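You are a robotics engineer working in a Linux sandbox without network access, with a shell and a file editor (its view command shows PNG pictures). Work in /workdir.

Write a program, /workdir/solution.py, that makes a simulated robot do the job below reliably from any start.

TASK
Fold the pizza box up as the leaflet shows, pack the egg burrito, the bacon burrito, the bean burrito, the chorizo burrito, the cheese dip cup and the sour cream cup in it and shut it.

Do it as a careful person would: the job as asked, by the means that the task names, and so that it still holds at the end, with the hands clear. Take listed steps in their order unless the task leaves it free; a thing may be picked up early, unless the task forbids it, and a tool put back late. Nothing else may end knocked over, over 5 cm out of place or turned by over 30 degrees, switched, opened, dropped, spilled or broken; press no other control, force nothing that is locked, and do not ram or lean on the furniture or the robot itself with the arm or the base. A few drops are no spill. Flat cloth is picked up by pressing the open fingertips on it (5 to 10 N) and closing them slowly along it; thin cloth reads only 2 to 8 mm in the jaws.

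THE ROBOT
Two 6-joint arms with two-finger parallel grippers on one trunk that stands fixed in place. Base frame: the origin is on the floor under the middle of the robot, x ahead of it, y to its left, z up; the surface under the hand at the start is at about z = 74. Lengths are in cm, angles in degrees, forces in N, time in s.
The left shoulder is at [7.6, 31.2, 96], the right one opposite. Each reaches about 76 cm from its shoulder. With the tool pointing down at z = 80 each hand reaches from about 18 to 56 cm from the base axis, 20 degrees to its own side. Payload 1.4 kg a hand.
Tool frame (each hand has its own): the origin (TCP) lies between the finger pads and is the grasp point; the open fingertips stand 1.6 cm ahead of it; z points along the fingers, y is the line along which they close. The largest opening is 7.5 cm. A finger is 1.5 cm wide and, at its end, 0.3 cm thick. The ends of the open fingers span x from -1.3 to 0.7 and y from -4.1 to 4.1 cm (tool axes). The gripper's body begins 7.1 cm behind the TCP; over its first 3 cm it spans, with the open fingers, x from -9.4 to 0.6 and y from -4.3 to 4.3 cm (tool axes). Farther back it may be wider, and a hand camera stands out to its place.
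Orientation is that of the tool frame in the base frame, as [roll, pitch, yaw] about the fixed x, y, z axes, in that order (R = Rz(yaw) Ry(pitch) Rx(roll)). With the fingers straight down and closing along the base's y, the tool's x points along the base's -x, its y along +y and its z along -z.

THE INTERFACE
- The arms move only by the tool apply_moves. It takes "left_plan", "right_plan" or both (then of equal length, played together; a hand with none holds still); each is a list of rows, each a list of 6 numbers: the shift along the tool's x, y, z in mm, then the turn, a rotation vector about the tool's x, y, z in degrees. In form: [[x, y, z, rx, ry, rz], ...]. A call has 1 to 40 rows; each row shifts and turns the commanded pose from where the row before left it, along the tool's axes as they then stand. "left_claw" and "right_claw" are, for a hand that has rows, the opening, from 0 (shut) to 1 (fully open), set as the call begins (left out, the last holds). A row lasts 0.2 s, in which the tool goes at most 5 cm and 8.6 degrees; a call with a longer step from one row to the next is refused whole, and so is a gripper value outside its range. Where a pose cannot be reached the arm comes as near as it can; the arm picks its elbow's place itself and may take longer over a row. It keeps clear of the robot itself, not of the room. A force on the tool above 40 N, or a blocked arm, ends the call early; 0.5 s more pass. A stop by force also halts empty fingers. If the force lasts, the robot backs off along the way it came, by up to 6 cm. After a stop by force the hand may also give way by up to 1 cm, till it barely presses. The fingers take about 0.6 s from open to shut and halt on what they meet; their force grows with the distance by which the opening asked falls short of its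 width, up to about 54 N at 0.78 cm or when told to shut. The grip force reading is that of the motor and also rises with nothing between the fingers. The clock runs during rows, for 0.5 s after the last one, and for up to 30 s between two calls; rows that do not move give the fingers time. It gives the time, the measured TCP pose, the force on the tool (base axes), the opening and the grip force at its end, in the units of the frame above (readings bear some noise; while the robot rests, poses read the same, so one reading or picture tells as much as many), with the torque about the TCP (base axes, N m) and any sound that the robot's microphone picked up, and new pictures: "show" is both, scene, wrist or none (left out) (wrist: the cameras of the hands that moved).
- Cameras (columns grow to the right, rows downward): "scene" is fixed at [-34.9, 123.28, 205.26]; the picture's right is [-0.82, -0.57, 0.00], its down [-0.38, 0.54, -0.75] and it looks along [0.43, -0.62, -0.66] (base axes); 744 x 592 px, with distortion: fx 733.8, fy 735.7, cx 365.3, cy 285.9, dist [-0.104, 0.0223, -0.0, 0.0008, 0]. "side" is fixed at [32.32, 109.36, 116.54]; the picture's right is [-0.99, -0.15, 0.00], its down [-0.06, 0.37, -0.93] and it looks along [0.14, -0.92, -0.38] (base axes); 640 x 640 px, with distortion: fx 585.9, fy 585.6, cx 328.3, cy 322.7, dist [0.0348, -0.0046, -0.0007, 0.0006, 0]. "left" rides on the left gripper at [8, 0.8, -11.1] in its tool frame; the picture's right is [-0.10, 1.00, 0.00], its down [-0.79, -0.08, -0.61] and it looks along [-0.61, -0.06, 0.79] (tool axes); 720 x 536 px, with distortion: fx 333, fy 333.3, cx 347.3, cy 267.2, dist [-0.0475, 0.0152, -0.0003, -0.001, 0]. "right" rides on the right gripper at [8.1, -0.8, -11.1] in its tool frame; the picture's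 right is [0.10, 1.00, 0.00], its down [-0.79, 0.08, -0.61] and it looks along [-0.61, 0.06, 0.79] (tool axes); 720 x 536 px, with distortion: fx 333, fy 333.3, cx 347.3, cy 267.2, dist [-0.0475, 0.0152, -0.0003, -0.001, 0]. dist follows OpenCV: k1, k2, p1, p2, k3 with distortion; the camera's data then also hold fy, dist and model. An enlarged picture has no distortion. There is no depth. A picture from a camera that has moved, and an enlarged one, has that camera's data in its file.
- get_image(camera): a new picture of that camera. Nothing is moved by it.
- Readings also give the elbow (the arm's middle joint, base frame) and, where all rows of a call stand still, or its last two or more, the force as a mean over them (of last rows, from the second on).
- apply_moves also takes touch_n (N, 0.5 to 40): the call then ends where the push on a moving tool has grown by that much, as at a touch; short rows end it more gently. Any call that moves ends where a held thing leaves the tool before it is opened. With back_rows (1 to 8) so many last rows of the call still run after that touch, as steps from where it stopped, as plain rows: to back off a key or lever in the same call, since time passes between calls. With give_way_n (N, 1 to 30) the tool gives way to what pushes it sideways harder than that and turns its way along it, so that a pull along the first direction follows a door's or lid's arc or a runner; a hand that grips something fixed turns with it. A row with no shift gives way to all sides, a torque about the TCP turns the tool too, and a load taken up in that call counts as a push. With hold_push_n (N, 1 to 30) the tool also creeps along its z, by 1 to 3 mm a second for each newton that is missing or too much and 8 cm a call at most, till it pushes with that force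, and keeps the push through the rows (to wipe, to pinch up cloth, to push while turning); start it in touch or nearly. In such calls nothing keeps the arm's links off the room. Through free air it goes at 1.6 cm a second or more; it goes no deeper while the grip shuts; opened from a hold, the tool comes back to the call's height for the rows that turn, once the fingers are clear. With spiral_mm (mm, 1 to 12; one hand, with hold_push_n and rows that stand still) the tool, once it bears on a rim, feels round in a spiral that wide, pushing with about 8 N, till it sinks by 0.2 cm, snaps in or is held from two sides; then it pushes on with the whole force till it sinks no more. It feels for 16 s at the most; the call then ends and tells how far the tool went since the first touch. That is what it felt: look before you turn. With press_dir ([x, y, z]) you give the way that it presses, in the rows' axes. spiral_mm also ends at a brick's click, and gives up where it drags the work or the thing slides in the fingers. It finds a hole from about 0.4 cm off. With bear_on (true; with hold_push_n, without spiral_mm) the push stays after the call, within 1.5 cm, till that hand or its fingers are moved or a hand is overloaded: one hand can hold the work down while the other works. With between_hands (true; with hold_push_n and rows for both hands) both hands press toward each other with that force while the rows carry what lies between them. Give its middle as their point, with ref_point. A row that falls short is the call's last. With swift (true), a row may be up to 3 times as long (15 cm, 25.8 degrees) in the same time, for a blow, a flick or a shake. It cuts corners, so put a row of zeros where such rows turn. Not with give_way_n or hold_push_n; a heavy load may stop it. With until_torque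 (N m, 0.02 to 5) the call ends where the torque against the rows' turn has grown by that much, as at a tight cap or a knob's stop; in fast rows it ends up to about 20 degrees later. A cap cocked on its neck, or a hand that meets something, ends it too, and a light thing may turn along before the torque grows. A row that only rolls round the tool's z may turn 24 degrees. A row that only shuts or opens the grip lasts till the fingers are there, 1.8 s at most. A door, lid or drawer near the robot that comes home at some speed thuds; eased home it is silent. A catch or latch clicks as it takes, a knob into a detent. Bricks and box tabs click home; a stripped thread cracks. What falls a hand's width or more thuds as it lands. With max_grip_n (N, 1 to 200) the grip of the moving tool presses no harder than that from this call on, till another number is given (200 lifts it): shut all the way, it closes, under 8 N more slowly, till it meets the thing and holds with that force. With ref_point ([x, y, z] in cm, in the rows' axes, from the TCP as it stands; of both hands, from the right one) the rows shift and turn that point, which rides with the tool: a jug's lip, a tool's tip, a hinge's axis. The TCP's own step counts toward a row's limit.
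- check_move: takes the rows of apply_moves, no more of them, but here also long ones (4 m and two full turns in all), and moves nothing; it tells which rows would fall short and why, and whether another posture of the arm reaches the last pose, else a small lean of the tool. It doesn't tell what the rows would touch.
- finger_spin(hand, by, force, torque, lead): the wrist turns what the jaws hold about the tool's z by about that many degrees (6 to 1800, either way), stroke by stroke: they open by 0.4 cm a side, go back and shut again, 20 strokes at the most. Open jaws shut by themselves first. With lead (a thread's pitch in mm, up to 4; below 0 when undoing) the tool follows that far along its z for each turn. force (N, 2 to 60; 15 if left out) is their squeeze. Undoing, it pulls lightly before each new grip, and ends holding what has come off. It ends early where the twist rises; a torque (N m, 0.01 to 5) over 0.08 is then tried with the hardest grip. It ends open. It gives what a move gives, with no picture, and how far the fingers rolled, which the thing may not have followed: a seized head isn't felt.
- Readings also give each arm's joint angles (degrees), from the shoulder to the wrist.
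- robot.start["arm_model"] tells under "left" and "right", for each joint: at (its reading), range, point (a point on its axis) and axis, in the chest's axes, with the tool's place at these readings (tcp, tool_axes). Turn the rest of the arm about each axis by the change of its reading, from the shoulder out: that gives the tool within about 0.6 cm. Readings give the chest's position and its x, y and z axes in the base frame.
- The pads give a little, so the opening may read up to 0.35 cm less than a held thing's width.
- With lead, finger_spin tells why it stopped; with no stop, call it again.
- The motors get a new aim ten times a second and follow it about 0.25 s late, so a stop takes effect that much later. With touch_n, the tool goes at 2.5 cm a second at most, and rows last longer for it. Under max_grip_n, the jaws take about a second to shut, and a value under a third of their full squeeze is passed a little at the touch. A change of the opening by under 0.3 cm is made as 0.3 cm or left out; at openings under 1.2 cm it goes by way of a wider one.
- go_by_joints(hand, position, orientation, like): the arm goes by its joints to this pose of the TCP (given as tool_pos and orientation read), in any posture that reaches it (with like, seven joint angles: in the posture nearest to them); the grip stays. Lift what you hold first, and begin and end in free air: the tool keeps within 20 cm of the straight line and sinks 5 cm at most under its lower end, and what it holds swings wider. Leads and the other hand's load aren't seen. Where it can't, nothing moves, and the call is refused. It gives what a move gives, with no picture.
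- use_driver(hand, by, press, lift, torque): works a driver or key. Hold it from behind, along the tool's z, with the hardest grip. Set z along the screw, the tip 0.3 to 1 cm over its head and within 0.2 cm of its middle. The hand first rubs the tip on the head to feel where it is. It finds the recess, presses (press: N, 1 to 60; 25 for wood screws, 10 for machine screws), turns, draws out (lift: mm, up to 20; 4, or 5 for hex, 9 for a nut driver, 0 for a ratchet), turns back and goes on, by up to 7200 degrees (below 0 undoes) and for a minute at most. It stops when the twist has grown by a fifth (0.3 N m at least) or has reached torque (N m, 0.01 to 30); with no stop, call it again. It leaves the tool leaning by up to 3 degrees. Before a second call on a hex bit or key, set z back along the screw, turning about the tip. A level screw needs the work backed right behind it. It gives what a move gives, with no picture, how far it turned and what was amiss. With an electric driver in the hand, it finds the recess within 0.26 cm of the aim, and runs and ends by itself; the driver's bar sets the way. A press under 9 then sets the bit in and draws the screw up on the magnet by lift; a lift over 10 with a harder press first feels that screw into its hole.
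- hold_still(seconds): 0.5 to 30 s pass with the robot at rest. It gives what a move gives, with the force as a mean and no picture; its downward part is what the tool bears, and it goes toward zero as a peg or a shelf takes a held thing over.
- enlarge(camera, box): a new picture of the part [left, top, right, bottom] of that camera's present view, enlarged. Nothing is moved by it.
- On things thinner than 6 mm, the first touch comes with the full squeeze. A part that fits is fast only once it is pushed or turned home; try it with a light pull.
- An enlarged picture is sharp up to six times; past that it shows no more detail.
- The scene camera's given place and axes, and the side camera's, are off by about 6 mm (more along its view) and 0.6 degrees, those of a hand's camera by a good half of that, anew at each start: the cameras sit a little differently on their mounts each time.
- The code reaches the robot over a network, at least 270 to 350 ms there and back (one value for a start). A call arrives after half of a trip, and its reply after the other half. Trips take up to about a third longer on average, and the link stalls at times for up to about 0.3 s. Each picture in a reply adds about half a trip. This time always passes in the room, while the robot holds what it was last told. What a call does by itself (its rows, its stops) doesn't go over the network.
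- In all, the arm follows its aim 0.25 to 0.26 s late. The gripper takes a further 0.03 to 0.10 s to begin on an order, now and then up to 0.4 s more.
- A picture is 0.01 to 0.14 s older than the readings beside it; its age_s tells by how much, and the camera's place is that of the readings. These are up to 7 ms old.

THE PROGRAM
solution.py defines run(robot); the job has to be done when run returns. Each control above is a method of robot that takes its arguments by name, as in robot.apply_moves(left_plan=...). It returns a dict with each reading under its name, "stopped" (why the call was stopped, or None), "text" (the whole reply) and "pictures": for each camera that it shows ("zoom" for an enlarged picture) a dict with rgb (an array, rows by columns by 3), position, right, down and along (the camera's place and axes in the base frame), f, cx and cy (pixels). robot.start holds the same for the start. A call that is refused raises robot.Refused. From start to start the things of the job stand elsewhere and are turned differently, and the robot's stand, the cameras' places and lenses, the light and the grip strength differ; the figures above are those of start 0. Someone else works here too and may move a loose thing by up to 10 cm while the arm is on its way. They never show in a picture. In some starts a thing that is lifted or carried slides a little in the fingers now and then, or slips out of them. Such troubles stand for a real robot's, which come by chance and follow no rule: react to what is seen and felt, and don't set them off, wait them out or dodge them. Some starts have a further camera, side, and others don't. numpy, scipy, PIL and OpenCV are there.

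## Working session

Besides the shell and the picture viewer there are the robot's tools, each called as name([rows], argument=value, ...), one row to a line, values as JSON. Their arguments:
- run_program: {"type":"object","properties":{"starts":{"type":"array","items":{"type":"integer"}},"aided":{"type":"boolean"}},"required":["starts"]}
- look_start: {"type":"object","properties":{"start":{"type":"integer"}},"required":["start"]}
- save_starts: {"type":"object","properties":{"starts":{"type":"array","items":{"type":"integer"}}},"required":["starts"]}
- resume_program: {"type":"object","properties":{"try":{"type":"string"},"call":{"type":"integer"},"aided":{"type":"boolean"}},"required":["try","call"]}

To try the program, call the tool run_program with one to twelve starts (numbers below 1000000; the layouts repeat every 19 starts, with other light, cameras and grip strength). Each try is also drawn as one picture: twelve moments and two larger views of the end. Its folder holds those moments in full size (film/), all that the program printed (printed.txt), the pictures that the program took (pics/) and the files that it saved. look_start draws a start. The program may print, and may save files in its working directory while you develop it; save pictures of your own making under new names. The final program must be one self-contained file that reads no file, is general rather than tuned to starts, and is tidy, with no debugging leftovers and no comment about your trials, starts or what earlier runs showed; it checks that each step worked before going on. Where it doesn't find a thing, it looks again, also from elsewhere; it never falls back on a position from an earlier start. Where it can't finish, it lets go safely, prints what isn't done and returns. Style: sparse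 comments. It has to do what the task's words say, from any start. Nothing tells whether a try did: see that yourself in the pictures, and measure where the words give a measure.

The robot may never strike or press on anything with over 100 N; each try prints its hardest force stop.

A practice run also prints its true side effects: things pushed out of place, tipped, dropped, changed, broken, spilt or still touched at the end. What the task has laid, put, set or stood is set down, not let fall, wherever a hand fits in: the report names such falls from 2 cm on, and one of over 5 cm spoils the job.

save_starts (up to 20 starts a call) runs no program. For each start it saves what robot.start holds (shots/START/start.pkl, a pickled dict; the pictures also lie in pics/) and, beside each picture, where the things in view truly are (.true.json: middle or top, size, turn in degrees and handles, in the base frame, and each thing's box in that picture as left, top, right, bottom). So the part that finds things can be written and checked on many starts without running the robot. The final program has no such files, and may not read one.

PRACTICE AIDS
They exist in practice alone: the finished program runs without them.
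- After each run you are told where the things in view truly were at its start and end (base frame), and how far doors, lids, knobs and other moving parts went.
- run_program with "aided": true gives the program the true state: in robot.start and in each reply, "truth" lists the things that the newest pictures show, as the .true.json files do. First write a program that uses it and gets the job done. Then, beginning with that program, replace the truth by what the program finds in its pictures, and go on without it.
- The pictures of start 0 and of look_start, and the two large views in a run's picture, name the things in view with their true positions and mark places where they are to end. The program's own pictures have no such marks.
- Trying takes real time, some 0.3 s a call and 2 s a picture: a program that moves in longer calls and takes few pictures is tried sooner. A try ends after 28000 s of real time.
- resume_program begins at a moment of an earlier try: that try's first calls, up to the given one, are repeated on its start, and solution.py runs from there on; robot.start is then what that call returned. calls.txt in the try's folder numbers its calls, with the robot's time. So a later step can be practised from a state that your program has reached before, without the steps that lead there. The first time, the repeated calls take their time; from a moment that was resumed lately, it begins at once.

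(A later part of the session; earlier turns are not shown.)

```bash
cd /workdir; wc -l dev/src/*.py; cat dev/src/7_tray.py
```

```text
   150 dev/src/1_geom.py
   319 dev/src/2_vision.py
   165 dev/src/3_arm.py
   230 dev/src/4_cell.py
   218 dev/src/5_eyes.py
   241 dev/src/6_hands.py
   233 dev/src/7_tray.py
   194 dev/src/8_lid.py
   162 dev/src/9_pack.py
   100 dev/src/z_job.py
  2012 total
# ---------------------------------------------------------------- folding the tray

WALL = 5.55
HEEL = np.array([-9.4, 0, -7.1])
FLAT_SPOT, TRAY_SPOT = np.array([38, 0, 0.]), np.array([39, -11, 0.])


def near_spots(spot, *changes):
    return spot + np.column_stack(grid(*changes))


class Tray(Hands):
    """The leaflet's steps up to the locked front wall."""

    def wedge_plan(self, arm, wall):
        along, sign, lean = grid((0, -3.5, 3.5, -7, 7), (1, -1), range(-30, 31, 5))
        crease = self.frames_of(wall, [0])[0]
        hands = Astride(arm, crease @ pose(np.outer(along, U)), sign, lean)
        steps = ((4, 6.4, -12, 0), (.3, 6.4, -12, 3), (0, 5.85, -3, 25), (0, 5.5, 18, 24), (0, 5.2, 45, 9), (0, 0, 0, 8), (0, 0, 45, 5))
        ways = np.stack([hands.pose(UP * high, width, roll) for high, width, roll, _ in steps], 1)
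        spots = np.stack([hands.finger(step[1]) for step in steps], 1)
        overhang = np.maximum(1.5 - self.inland(at(hands.crease, V * (WALL + 1))), 0)
        cost = abs(lean) * .05 + abs(along) * .1 + overhang * 10 + 30 * (overhang > .7)
        best, score = self.choose(arm, ways, cost, np.outer([step[3] for step in steps], -UP), spots,
                                  others=[], opening=5., skip=[wall, 'base'])
        return score, Astride(arm, crease @ pose(U * along[best]), sign[best], lean[best])

    def catch_edge(self, hand):
        """Bring the outer fingertip against the wall's edge and press both down. Gives the roll at which they bear alike."""
        arm, width, point = hand.arm, WALL + .9, np.array([0, WALL + .95, -CARD])
        outer = Astride(arm, hand.crease, hand.sign, hand.lean, True)
        self.travel(arm, outer.pose(point + UP * 4, width, -12), width)
        hand.crease = outer.crease = self.aim(arm, hand.crease)
        self.move(arm, outer.pose(point + UP * 1.2, width, -12), 3)
        point[:2] += .7 * (point - outer.point())[:2]
        self.move(arm, [outer.pose(point - UP * .7, width, -12), outer.loaded(point - UP * .4, width, -12, 3)], (6, 2))
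        point, inward = outer.point(), 2.5
        for rows in (6, 3, 3, 3):
            self.move(arm, outer.loaded(point - V * 1.8, width, -12, 3, inward), rows)
            moved = (point - outer.point())[1]
            if moved > 1.5:
                break
            inward += min(1.2, (2 - moved) * 1.2)
        roll, outer_bore = -6., False
        point = outer.point() + width * (UP * sin(6) - V)
        for rows in (8, *[1] * 11):
            self.move(arm, hand.loaded(point, width, roll, 25, 2, 0), rows)
            twist = hand.sign * arm.twist[0]
            if twist > -.1 and outer_bore:
                break
            outer_bore |= twist < -.3
            if roll < -17:
                raise Failed('the outer finger found nothing to bear on')
            change = -2. if not outer_bore else 1.2 if twist < -.55 else .5
            roll += change
            point -= UP * sin(change) * width / 2
        return point, roll - max(0, twist - .1)

    def wedge(self, hand):
        """Raise a flat wall: pin its crease with one finger and lever its edge up with the other, then pinch and fold it."""
        arm = hand.arm
        point, level = self.catch_edge(hand)
        self.move(arm, hand.loaded(point, WALL + .7, level, 25, 2, 0), 4, 0, 7)
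        point, width, roll = hand.point(point), arm.opening, 27
        self.move(arm, [hand.loaded(point, width, level, 25, 3, .1), hand.loaded(point + V * .2, width - .2, level + 3, 25, 4),
                        hand.loaded(point + V * (width - WALL), WALL, level + roll, 24, 3)], (3, 5, 8), 0, 15)
        home = point[1]
        for width, squeeze in ((7.2, 17), *[(6.2, 24)] * 4):
            point = hand.point(point)
            back = V * np.clip(point[1] - home + roll / 40, 0, 2.5)
            self.move(arm, [hand.loaded(point - back, width, level + roll, 14, -1), hand.loaded(point - back, width, level - 2, 20)],
                      (2, roll // 7 + 1), width, 200)
            point = hand.point(point)
            self.move(arm, hand.loaded(point, 5.4, level, 23), 3, 0, squeeze)
            if arm.opening < 1.5:
                break
            if arm.opening > 5.6:
                point = hand.point(point)
                self.move(arm, hand.loaded(point + V * .4, 5.3, level, 23, 1), 3, 5., 200)
            point, width, roll = hand.point(point), arm.opening + .25, 45
            self.move(arm, [hand.loaded(point, width, level + 18, 21), hand.loaded(point, width, level + roll, 14, -1)], (5, 7), 0, squeeze)
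            if arm.grip < 4 or arm.opening < 3.9:
                break
        self.move(arm, hand.loaded(hand.point(point), 0, level + 45, 12), 4, 0, 40)
        point = hand.point(point)
        self.move(arm, [hand.loaded(point, 0, level + 49, 5), hand.pose(point, 0, level)], (4, 8))
        self.lift_off(arm, 5.5)

    def side_wall(self):
        """Raise one of the side walls that still lie flat."""
        def plan():
            plans = [(*self.wedge_plan(arm, wall), wall) for wall in lying for arm in self.arms]
            return max(plans, key=lambda one: min(one[0], 0) + .2 * one[0] + (one[2] == SIDES[0]))

        lying = [wall for wall in SIDES if self.angle(wall) < 50]
        yaws = (0, 10, -10) if len(lying) == 1 else self.spot[2:]
        self.arrange(lambda: plan()[0], near_spots(FLAT_SPOT, (0, -2.5, 2.5, -5, 5, 7, 9, 11, 13), (0, -4), yaws))
        score, hand, wall = plan()
        self.viable(hand.arm, (score, None))
        self.park(self.other(hand.arm))
        self.wedge(hand)
        self.expect(wall, 40)
        self.inspect(hand.arm, wall)

    def square_up(self, panels):
        """Overfold side walls or front ears while the other hand holds the card down."""
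        arm, holder = self.right, self.left
        alongs, newtons = ((7, 9, 13.4, 19), 25) if panels[0] in SIDES else ((19, 25, 13.4), 14)
        way_of, fold = (self.sweep_way, self.overfold) if panels[0] in SIDES else (self.pinch_way, self.pinch_fold)
        self.arrange(lambda: min(way_of(arm, panel, [])[0] for panel in panels), near_spots(FLAT_SPOT, (0, -2.5, 2.5), (0, -4, 4), (0, 8, -8)))
        sweeps = [T for panel in panels for T in way_of(arm, panel, [])[1][1::2]]
        swept = [block for angle in (105, 130, 155) for block in self.panel_blocks(
            ['base', *FRONT, *LID], np.where(np.isin(NAMES, panels), angle, self.angles))]
        plan = self.press_way(holder, alongs, newtons, sweeps, swept)
        self.park(arm)
        self.press(holder, plan, newtons)
        for panel in panels:
            fold(arm, panel)
        self.lift_off(holder)
        self.park(holder)
        self.inspect(arm, *panels)

    def front_way(self, arm, steps, alongs, leans, outer):
        """A hand across the front crease, and its way through the steps: outward, up, opening, roll, force outward and up."""
        along, sign, lean = grid(alongs, (1, -1), leans)
        crease = self.frames_of('front', [0])[0]
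        hands = Astride(arm, crease @ pose(np.outer(along, U)), sign, lean, outer)
        ways = np.stack([hands.pose((0, out, up), width, -roll) for out, up, width, roll, *_ in steps], 1)
        spots = np.stack([hands.finger(step[2]) for step in steps], 1)
        forces = np.array([(0, *step[4:]) for step in steps]) @ rot(crease).T
        best, score = self.choose(arm, ways, abs(lean) * .04, forces, spots, others=[], opening=6., skip=FRONT + FRONT_EARS * (not outer), free=6)
        return score, arm.pushing(ways[best], forces, spots[best])

    def hold_side(self, holder, avoid, moves=()):
        return self.grip_wall(holder, self.wall_way(holder, SIDES, (5, 8), moves, list(avoid)))

    def front_wall(self):
        """Tip the blank to get a finger under the front wall, and raise it."""
        arm, holder = self.right, self.left
        steps = [(15, 7, 7, 45, 0, 0), (13.4, 1.6, 7, 45, 0, 0), (9.8, 1.6, 7, 45, -1.5, 0)]
        steps += [(radius * cos(angle), radius * sin(angle), 7, 45, -along * cos(angle) - across * sin(angle), across * cos(angle) - along * sin(angle))
                  for angle, radius, along, across in ((20, 9.5, 1, 2.5), (30, 8.8, .7, 3), (40, 8, .5, 3.5), (55, 7.3, 0, 4),
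                                                       (70, 6.9, 0, 4.5), (82, 6.7, 0, 4.5), (91, 6.7, 0, 4.5))]
        way = self.viable(arm, self.front_way(arm, steps + [(9, 6.2, 7, 45, 0, 0), (14, 9, 7, 45, 0, 0)], (0,), range(-30, 31, 10), True))
        self.park(arm)
        grip = self.hold_side(holder, way[3::3], [pose(UP * 6)])
        self.travel(arm, way[0], 7.)
        way = self.aim(arm, way)
        self.move(arm, way[1], 4)
        self.move(holder, pose(UP * 6) @ grip, 6)
        self.move(arm, way[2], 6)
        self.move(holder, [grip, holder.pushing(grip, -UP * 12)], (6, 5))
        self.move(arm, way[3:-2], 4)
        self.move(arm, way[-2:], (6, 2))
        self.expect('front', 46)
        self.lift_off(holder, 4.)
        self.park(holder)
        self.inspect(arm, *FRONT)

    def pull_front(self):
        """Raise a front wall that has fallen flat, by its inner wall."""
        arm, holder = self.right, self.left
        rims = at(self.frames_of('front', np.linspace(self.angle('front'), 100, 7)), V * 5.5)
        moves = pose(rims - rims[0])
        plan = self.wall_way(arm, ['inner'], (0,), moves, [])
        self.park(arm)
        self.press(holder, self.press_way(holder, (13.4, 19, 25), 20, list(self.viable(arm, plan))), 20)
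        self.move(arm, arm.pushing(moves @ self.grip_wall(arm, plan), self.box[:3, 1] * 4), 4)
        self.move(arm, moves[2] @ plan[1][1], 4)
        self.lift_off(arm, 5., 8.)
        for panel, angle in zip(FRONT, (44, 25, 20)):
            self.expect(panel, angle)
        self.lift_off(holder)
        self.park(holder)
        self.inspect(arm, *FRONT)

    def over_steps(self):
        """Steps for the inner finger that stands the front wall up and rolls the inner wall over into the tray."""
        def step(front, fold, newtons):
            out, up = 5.8 * cos(front) + 4.6 * cos(front + fold), 5.8 * sin(front) + 4.6 * sin(front + fold)
            return (out - .3, up, np.interp(fold, (105, 150), (6.6, 4.5)), 15 - max(fold - 90, 0) * .15,
                    -newtons * sin(front + fold), newtons * cos(front + fold))

        front, fold = self.angle('front'), min(self.angle('top') + self.angle('inner'), 90)
        steps = [step(*x) for x in zip(np.linspace(front - 16, 88, 4), [fold] * 4, (0, 1, 2, 3))]
        steps += [step(90, angle, 4.7) for angle in np.linspace(fold + 15, 150, 9)]
        return [(steps[0][0] + 2, steps[0][1] + 5, *steps[0][2:]), *steps]

    def roll_way(self, arm):
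        return self.front_way(arm, self.over_steps() + [(-.8, 2.2, .9, 0, 0, 0)], (5.5,), (24,), False)

    def roll_over(self, arm):
        """Roll the inner wall down into the tray. Gives the pose for pinching it on."""
        for _ in range(5):
            way = self.viable(arm, self.roll_way(arm))
            self.travel(arm, way[0], 6.6)
            way = self.aim(arm, way)
            for part, opening in ((slice(1, -4), 6.6), (slice(-4, -2), 5.6), (slice(-2, -1), 4.5)):
                self.move(arm, way[part], 3, opening)
            _, v, height = at(inverse(self.box) @ arm.pose, TIP)
            if v < -12.2:
                raise Failed('the inner wall slipped past the finger')
            if height < 4.9:
                return way[-1]
            # While its creases are stiff it lands on the ears; they get out of its way once the wall has sprung back.
            self.move(arm, pose(np.outer((0, -2, -11), self.box[:3, 1]) + np.outer((0, 7 - height, 7.5 - height), UP)) @ arm.pose, (3, 3, 8))
            for panel, angle in zip(FRONT, (54, 35, np.interp(height, (4.9, 5.8), (48, 14)))):
                self.expect(panel, angle)
        raise Failed('the inner wall does not go down')

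    def lock_front(self):
        """Roll the inner wall over the ears, pinch it on, and press its tabs into their slots with the heel of the hand."""
        arm, holder = self.right, self.left
        self.arrange(lambda: self.roll_way(arm)[0], near_spots(FLAT_SPOT, (0, -2.5, 2.5), (0, -4), (0, 8, -8)))
        way = self.viable(arm, self.roll_way(arm))
        self.park(arm)
        self.press(holder, self.press_way(holder, (13.4, 19, 25), 20, list(way[4::3])), 20)
        pinch, self.clicks = self.roll_over(arm), 0
        seat = pose(UP * (TABLE + 5.7 - at(pinch, HEEL)[2])) @ pinch
        for most in (23, 26, 28):
            self.move(arm, pinch, 8, 0, 25)
            self.move(arm, pinch, 5, .75, 200)
            for newtons in (8, 16, most):
                self.move(arm, arm.within(arm.pushing(seat, -UP * newtons, HEEL)), 5)
            self.set_grip(arm, 2.)
            if self.clicks > 1:
                break
        self.lift_off(arm, 4.)
        for panel in FRONT:
            self.expect(panel, 90)
        self.lift_off(holder)
        self.park(holder)
        self.inspect(arm, *FRONT)
```

```bash
cd /workdir; cat dev/src/z_job.py; cat dev/src/8_lid.py
```

```text
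# ---------------------------------------------------------------- the job

class Job(Packer):
    """The steps in their order, each tried again until it is seen to have worked."""

    def below(self, panels, angle):
        return [panel for panel in panels if self.angle(panel) < angle]

    def let_go(self):
        """Both hands off the work; one that the other is in the way of gets a second turn."""
        low = [arm for arm in sorted(self.arms, key=lambda one: -pos(one.pose)[2]) if pos(arm.pose)[2] < TABLE + 14]
        for arm in low * 2:
            with suppress(Failed):
                if arm in low:
                    self.lift_off(arm, 4.5 if .08 < arm.opening < 4.5 else None)
                    low.remove(arm)
        if self.place is not None:
            self.place = place_of(self.spot)
        for arm in self.arms:
            self.park(arm)

    def achieve(self, what, missing, step, panels=(), tries=4, needed=True):
        upset, before = False, None
        for attempt in range(tries + 1):
            try:
                if upset:
                    self.let_go()
                    self.inspect(self.right, *panels)
                upset, lack = False, missing()
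                self.misses, before = (self.misses + 1) * (lack == before), lack
                if not lack:
                    return
                if attempt < tries:
                    step()
            except Failed as trouble:
                print(f'{what}: {trouble}')
                upset = True
        self.misses = 0
        if needed:
            raise Failed(what)

    def go_to(self, spot):
        def best():
            return self.best_spot(near_spots(spot, (0, -2, 2, -4), (0, -3, 3), (0, 6, -6, 12)), lambda: 0)

        self.achieve('moving the box', lambda: norm((best() - self.spot) / [1, 1, 2]) > 2.5, lambda: self.shift_box(best()), needed=False)

    def square(self, what, panels, least, needed=True):
        self.achieve(what, lambda: self.below(panels, least), lambda: self.square_up(self.below(panels, least)), panels, 2 + 2 * needed, needed)

    def front_step(self):
        """What the front wall needs next."""
        front, fold = self.angle('front'), self.angle('top') + self.angle('inner')
        if front < (24 if fold > 50 else 28):
            return self.pull_front if fold > 50 else self.front_wall
        return self.lock_front if front < 78 or front + fold < 245 else None

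    def fold_tray(self):
        self.achieve('clearing the table', self.in_the_way, self.clear_one, tries=12, needed=False)
        self.achieve('raising the side walls', lambda: self.below(SIDES, 50), self.side_wall, SIDES, 12)
        self.go_to(FLAT_SPOT)
        self.square('squaring the side walls', SIDES, 79, False)
        self.square('folding the front ears', FRONT_EARS, 66)
        self.achieve('locking the front wall', self.front_step, lambda: self.front_step()(), FRONT, 9)
        self.firm = SIDES + FRONT_EARS + FRONT
        for panel in self.firm:
            self.expect(panel, 90)

    def fold_lid(self):
        for ear in BACK_EARS:
            self.achieve(f'folding the {ear}', lambda: self.below([ear], 81), lambda: self.back_ear(ear), [ear])
        self.achieve('raising the back wall', lambda: self.slope < 11, self.raise_lid, ['back'])
        for panel in (*WINGS, 'flap'):
            self.achieve(f'folding the {panel}', lambda: self.below([panel], 30), lambda: self.lid_edge(panel), [panel])
        self.bring(near_spots(TRAY_SPOT, (0, -2, 2), (0, -3, 3), (0, 6, -6)), lambda held: 0)
        self.let_go()
        self.achieve('squaring the wings', lambda: self.below(WINGS, 82), lambda: self.square_wings(self.below(WINGS, 82)), WINGS, 6, False)
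        self.achieve('raising the back wall', lambda: self.slope < 9, self.raise_lid, ['back'])
        self.let_go()

    def fill(self):
        self.go_to(TRAY_SPOT)
        for name in SIZES:
            self.achieve(f'packing the {name}', lambda: name not in self.packed, lambda: self.pack(name), tries=6)

    def close(self):
        self.achieve('shutting the box', lambda: self.slope < 172, self.shut, ['lid'])

    def work(self):
        try:
            for stage in (self.explore, self.fold_tray, self.fold_lid, self.fill, self.close):
                stage()
        except (Failed, self.robot.Refused) as trouble:
            print(f'Not done: {trouble}, and what comes after it.')
        with suppress(Failed, self.robot.Refused):
            self.let_go()


def run(robot):
    Job(robot).work()
# ---------------------------------------------------------------- folding the lid


class Lid(Tray):
    """The leaflet's steps for the back wall, the lid, its wings and its flap."""

    @property
    def slope(self):
        return self.angle('back') + self.angle('lid')

    def bring(self, spots, merit):
        """Take the front wall, unless it is held already, and bear down on it where merit(the holder's poses) is best."""
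        holder = self.right
        if not .3 < holder.opening < 2:
            self.park(self.left)
            self.grip_wall(holder, self.wall_way(holder, ['front'], (2, 0, 4, -3), (), []))
        for _ in range(2):
            grip = inverse(self.box) @ holder.pose
            spot = self.best_spot(spots, lambda: min(1.5, merit([self.box @ grip]), 10 * self.own_room(holder, self.box @ grip, 1., [])[0]))
            self.carry(holder, spot, 8)
            self.inspect(self.left, *(('back',) if self.slope > 4 else BACK_EARS))
            if merit(None) > -20:
                break

    def squeeze_way(self, arm, ear, others=None):
        """The way of an open hand that runs along the side wall and takes the ear with it."""
        side = -1 if ear == BACK_EARS[0] else 1
        points = np.array([(side * (10.15 - inward), v, z) for inward, v, z in ((.5, 13.8, 9), (.5, 13.8, 2.7), (.5, 8.2, 2.7), (.3, 6.8, 2.7))])
        heading, lean = grid((-90, 90), range(-28, 29, 7))
        R = upright(heading) @ turn(V, lean)
        edges = spin(R[:, None], SHUT_FINGERS * [1, 0, 1] - TIP)
        lead = np.where(edges[..., 2] < 2.8, edges[..., 1], 0).min(1)
        ways = self.box @ touch(points - lead[:, None, None] * V, R[:, None])
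        best, score = self.choose(arm, ways, abs(lean) * .05, others=others, opening=7., skip=[ear, PANELS[ear][0]])
        return score, ways[best]

    def squeeze_ear(self, arm, ear):
        """Press a folded back ear nearly flat against its side wall, so that it springs back clear of the back wall."""
        way = self.viable(arm, self.squeeze_way(arm, ear))
        self.travel(arm, way[0], 7.)
        way = self.aim(arm, way)
        self.move(arm, way[1], 4)
        pushes = arm.pushing(way[2:4], self.box[:3, 1] * -2)
        self.move(arm, pushes[0], 8)
        self.move(arm, pushes[1], 4, 4.5)
        self.move(arm, way[3], 6, 1.2)
        self.move(arm, way[[3, 2, 1]], (3, 2, 4), 7.)
        self.move(arm, way[0], 3)
        self.expect(ear, 88)

    def back_ear(self, ear):
        arm = self.left
        spots = np.vstack([self.spot, near_spots(FLAT_SPOT, (0, -2.5, 2.5), (0, 4, -4, 7), (0, 8, -8))])
        self.bring(spots, lambda held: min(way(arm, ear, held)[0] for way in (self.pinch_way, self.squeeze_way)))
        if self.angle(ear) < 60:
            self.pinch_fold(arm, ear)
        self.squeeze_ear(arm, ear)
        self.inspect(arm, ear)

    def lid_way(self, slopes, radius):
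        """Ways of a shut hand that pushes the lid from behind, while the lid stands at these slopes."""
        slopes = np.array(slopes, float)
        angles = np.tile(self.angles, (len(slopes), 1))
        angles[:, NAMES.index('back')] = np.minimum(slopes * .85, 90)
        angles[:, NAMES.index('lid')] = slopes - angles[:, NAMES.index('back')]
        frames = self.box @ panel_frames(angles)[:, NAMES.index('lid')]
        u, swing, roll, least = grid((0, -4, 4), range(-45, 46, 15), range(0, 360, 15), (25, 35, 45))
        drop = np.clip(slopes - 90, least[:, None], 55)
        R = rot(self.box) @ turn(UP, swing[:, None]) @ turn(U, drop - 90) @ turn(UP, roll[:, None]) @ DOWN
        ways = touch(at(frames, u[:, None, None] * U + np.multiply.outer(radius, V) - UP * .5), R)
        return ways, abs(swing) * .015 + abs(u) * .1 + least * .02 + 2 * abs(R[:, 0, 2, 0]), frames[:, :3, 2]

    def raise_way(self, arm):
        ways, cost, normals = self.lid_way(np.linspace(12, 95, 7), 22.5 if self.angle('flap') < 20 else 18.3)
        ways = np.concatenate([pose(self.box[:3, 1] * 7 + UP) @ ways[:, :1], ways], 1)
        best, score = self.choose(arm, ways, cost, others=[], skip=LID)
        return score, ways[best], normals

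    def raise_lid(self):
        """Tip the box to get a finger under the lid, and stand the back wall up with it."""
        arm, holder = self.left, self.right
        self.bring(near_spots(TRAY_SPOT, (0, -2.5, 2.5), (0, -3, 3), (0, 8)), lambda held: self.raise_way(arm)[0])
        *plan, normals = self.raise_way(arm)
        way, grip = self.viable(arm, plan), holder.pose
        tilted = self.box @ pose(V * -10.8, turn(U, 16 - min(self.slope, 8))) @ pose(V * 10.8) @ inverse(self.box) @ grip
        self.travel(arm, way[0], 0)
        self.move(holder, [grip, blend(grip, tilted, .5), tilted], 4)
        self.move(arm, way[1], 6)
        self.move(holder, [blend(grip, tilted, .5), grip, holder.pushing(grip, -UP * 8)], 4)
        self.move(arm, arm.pushing(way[2:], normals[1:]), 3)
        self.move(arm, way[-2::-1], 2)
        self.expect('back', 18)
        self.expect('lid', 2)
        self.inspect(arm, 'back')

    def lid_edge(self, panel):
        """Crease a wing or the flap while the other hand holds the front wall."""
        arm = self.left
        self.bring(near_spots(TRAY_SPOT, (0, -3, 3), (0, -4), (0, -4, 4, -8, 8, -12, 12)), lambda held: self.pinch_way(arm, panel, held)[0])
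        self.pinch_fold(arm, panel)
        self.inspect(arm, panel)

    def rocked(self, degrees):
        """The box's place once the tray has tipped back about its rear crease."""
        tipped = self.box @ pose(V * 10.66, turn(U, -degrees)) @ pose(V * -10.66)
        return np.array([*pos(tipped), self.place[3] - degrees, *self.place[4:]])

    def lid_press_way(self, holder, wings):
        """The way of a shut hand that presses the lid flat on the table, clear of the hand at the wings."""
        place = self.place
        frames = np.array([box_pose(self.rocked(self.slope * share)) for share in np.linspace(0, 1, 5)])
        frames = frames @ panel_frames(self.angles)[NAMES.index('lid')]
        self.place = self.rocked(self.slope)
        sweeps = [self.sweep_way(self.other(holder), wing, []) for wing in wings]
        R, lean = stances((0, 12, 24, 36, 45))
        u, s = grid((0, -2, 2), (9, 6, 3))
        spots = at(frames, np.column_stack([u, s, u * 0 + .2])[:, None])
        spots = np.concatenate([spots[:, :1] + UP * 4, spots], 1)
        ways = touch(spots[:, None], R[:, None]).reshape(-1, 6, 4, 4)
        best, score = self.choose(holder, ways[:, [0, -1]], (lean * .02 + (9 - s[:, None]) * .2).ravel(), np.outer([0, -22], UP),
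                                  others=[T for sweep in sweeps for T in sweep[1][1::3]], skip=['lid'])
        self.place = place
        return min(score, *(sweep[0] for sweep in sweeps)), ways[best]

    def square_wings(self, wings):
        arm, holder = self.left, self.right
        if self.lid_press_way(holder, wings)[0] < -2:
            wings = wings[:1]
        self.arrange(lambda: self.lid_press_way(holder, wings)[0], near_spots(TRAY_SPOT, (0, -2, 2, -4), (0, 3), (0, 6, -6, 12)))
        way = self.viable(holder, self.lid_press_way(holder, wings))
        self.park(arm)
        self.travel(holder, way[0], 0)
        self.move(holder, [*way[1:], holder.pushing(way[-1], -UP * 22)], 3)
        self.place = self.rocked(self.slope)
        for wing in wings:
            self.overfold(arm, wing)
        self.park(arm)
        self.move(holder, way[::-1], 2)
        self.place = place_of(self.rocked(self.place[3])[[0, 1, 5]])
        self.park(holder)
        self.inspect(arm, 'back', *WINGS)

    def tuck_way(self):
        """Ways of a shut hand whose flat side pushes the flap's edge in behind the front wall."""
        u, swing, lean = grid((0, 3, -3, 5, -5), (0, -12, 12), range(-30, 31, 10))
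        R = rot(self.box) @ turn(V, lean) @ upright(90 + swing)
        points = u[:, None, None] * U + [(0, -17, 12), (0, -14, 8.4), (0, -12.3, 7.9), (0, -11.2, 7.3), (0, -10.1, 7.), (0, -9.3, 6.9)]
        return touch(at(self.box, points), R[:, None], (.55, 0, 1.6)), abs(u) * .1 + abs(swing) * .05 + abs(lean) * .03

    def tuck_flap(self, arm, way):
        """Push the flap in; a finger that the front wall stops comes again higher up."""
        inward = self.box[:3, 1]
        for higher in (0, .7, 1.4):
            self.settle(arm, pose(UP * higher) @ way[1])
            self.move(arm, arm.pushing(pose(UP * higher) @ way[2:], np.outer((.5, 2, 3.5, 5), inward)), 5)
            if (pos(way[-1]) - pos(arm.pose)) @ inward < .2:
                return

    def shut(self):
        """Swing the lid over with one hand, tuck the flap in with the other, and press the lid and the front wall home."""
        arm, tucker = self.left, self.right
        self.park(arm)
        self.inspect(tucker)
        slopes = np.array([22, 35, 50, 70, 90, 110, 130, 150, 158, 170, 180.])
        slopes = np.r_[max(self.slope - 7 - self.slope / 10, 4), np.maximum(slopes, min(self.slope, 150))]
        radii = np.interp(slopes, (22, 50, 90, 130, 150), (18.3, 17.5, 15, 11, 10))
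        tucks, cost = self.tuck_way()
        tuck = tucks[self.pick_way(tucker, tucks, cost, skip=NAMES, others=[])]
        ways, cost, normals = self.lid_way(slopes, radii)
        ways = np.concatenate([pose(self.box[:3, 1] * 6 + UP * 2) @ ways[:, :1], ways], 1)
        apart = self.own_room(arm, ways[:, -3:], 0, [tuck[-1]])[0].min(1)
        way = ways[self.pick_way(arm, ways, cost - np.minimum(apart, 1) * 3, others=[], skip=LID)]
        loaded = arm.pushing(way[1:], normals * (22 / radii)[:, None])
        self.park(tucker)
        self.travel(arm, way[0], 0)
        self.move(arm, way[1], 6)
        self.move(arm, loaded[1:9], 3)
        self.expect('back', 90)
        self.expect('lid', 60)
        self.travel(tucker, tuck[0], 0)
        self.move(arm, loaded[9], 3)
        self.tuck_flap(tucker, tuck)
        self.move(arm, arm.pushing(way[[11, 11, 12]], normals[[10, 10, 11]] * np.array([[6], [9], [9]])), 6)
        self.move(tucker, pose(UP * .8 - self.box[:3, 1] * .3) @ tuck[-2], 3)
        self.move(arm, arm.pushing(way[-1], normals[-1] * 15), 4)
        rim = pose(self.box[:3, 1] * 1.1 - UP * 1.2) @ tuck[-2]
        self.settle(tucker, pose(UP * 1.2) @ rim)
        self.move(tucker, tucker.pushing(np.array([rim] * 3), np.outer((-8, -24, 0), UP)), 5)
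        self.move(tucker, tuck[0], 3)
        self.lift_off(arm)
        self.expect('lid', 90)
        self.expect('flap', 90)
        self.park(arm)
        self.inspect(tucker, 'lid', 'flap')
```

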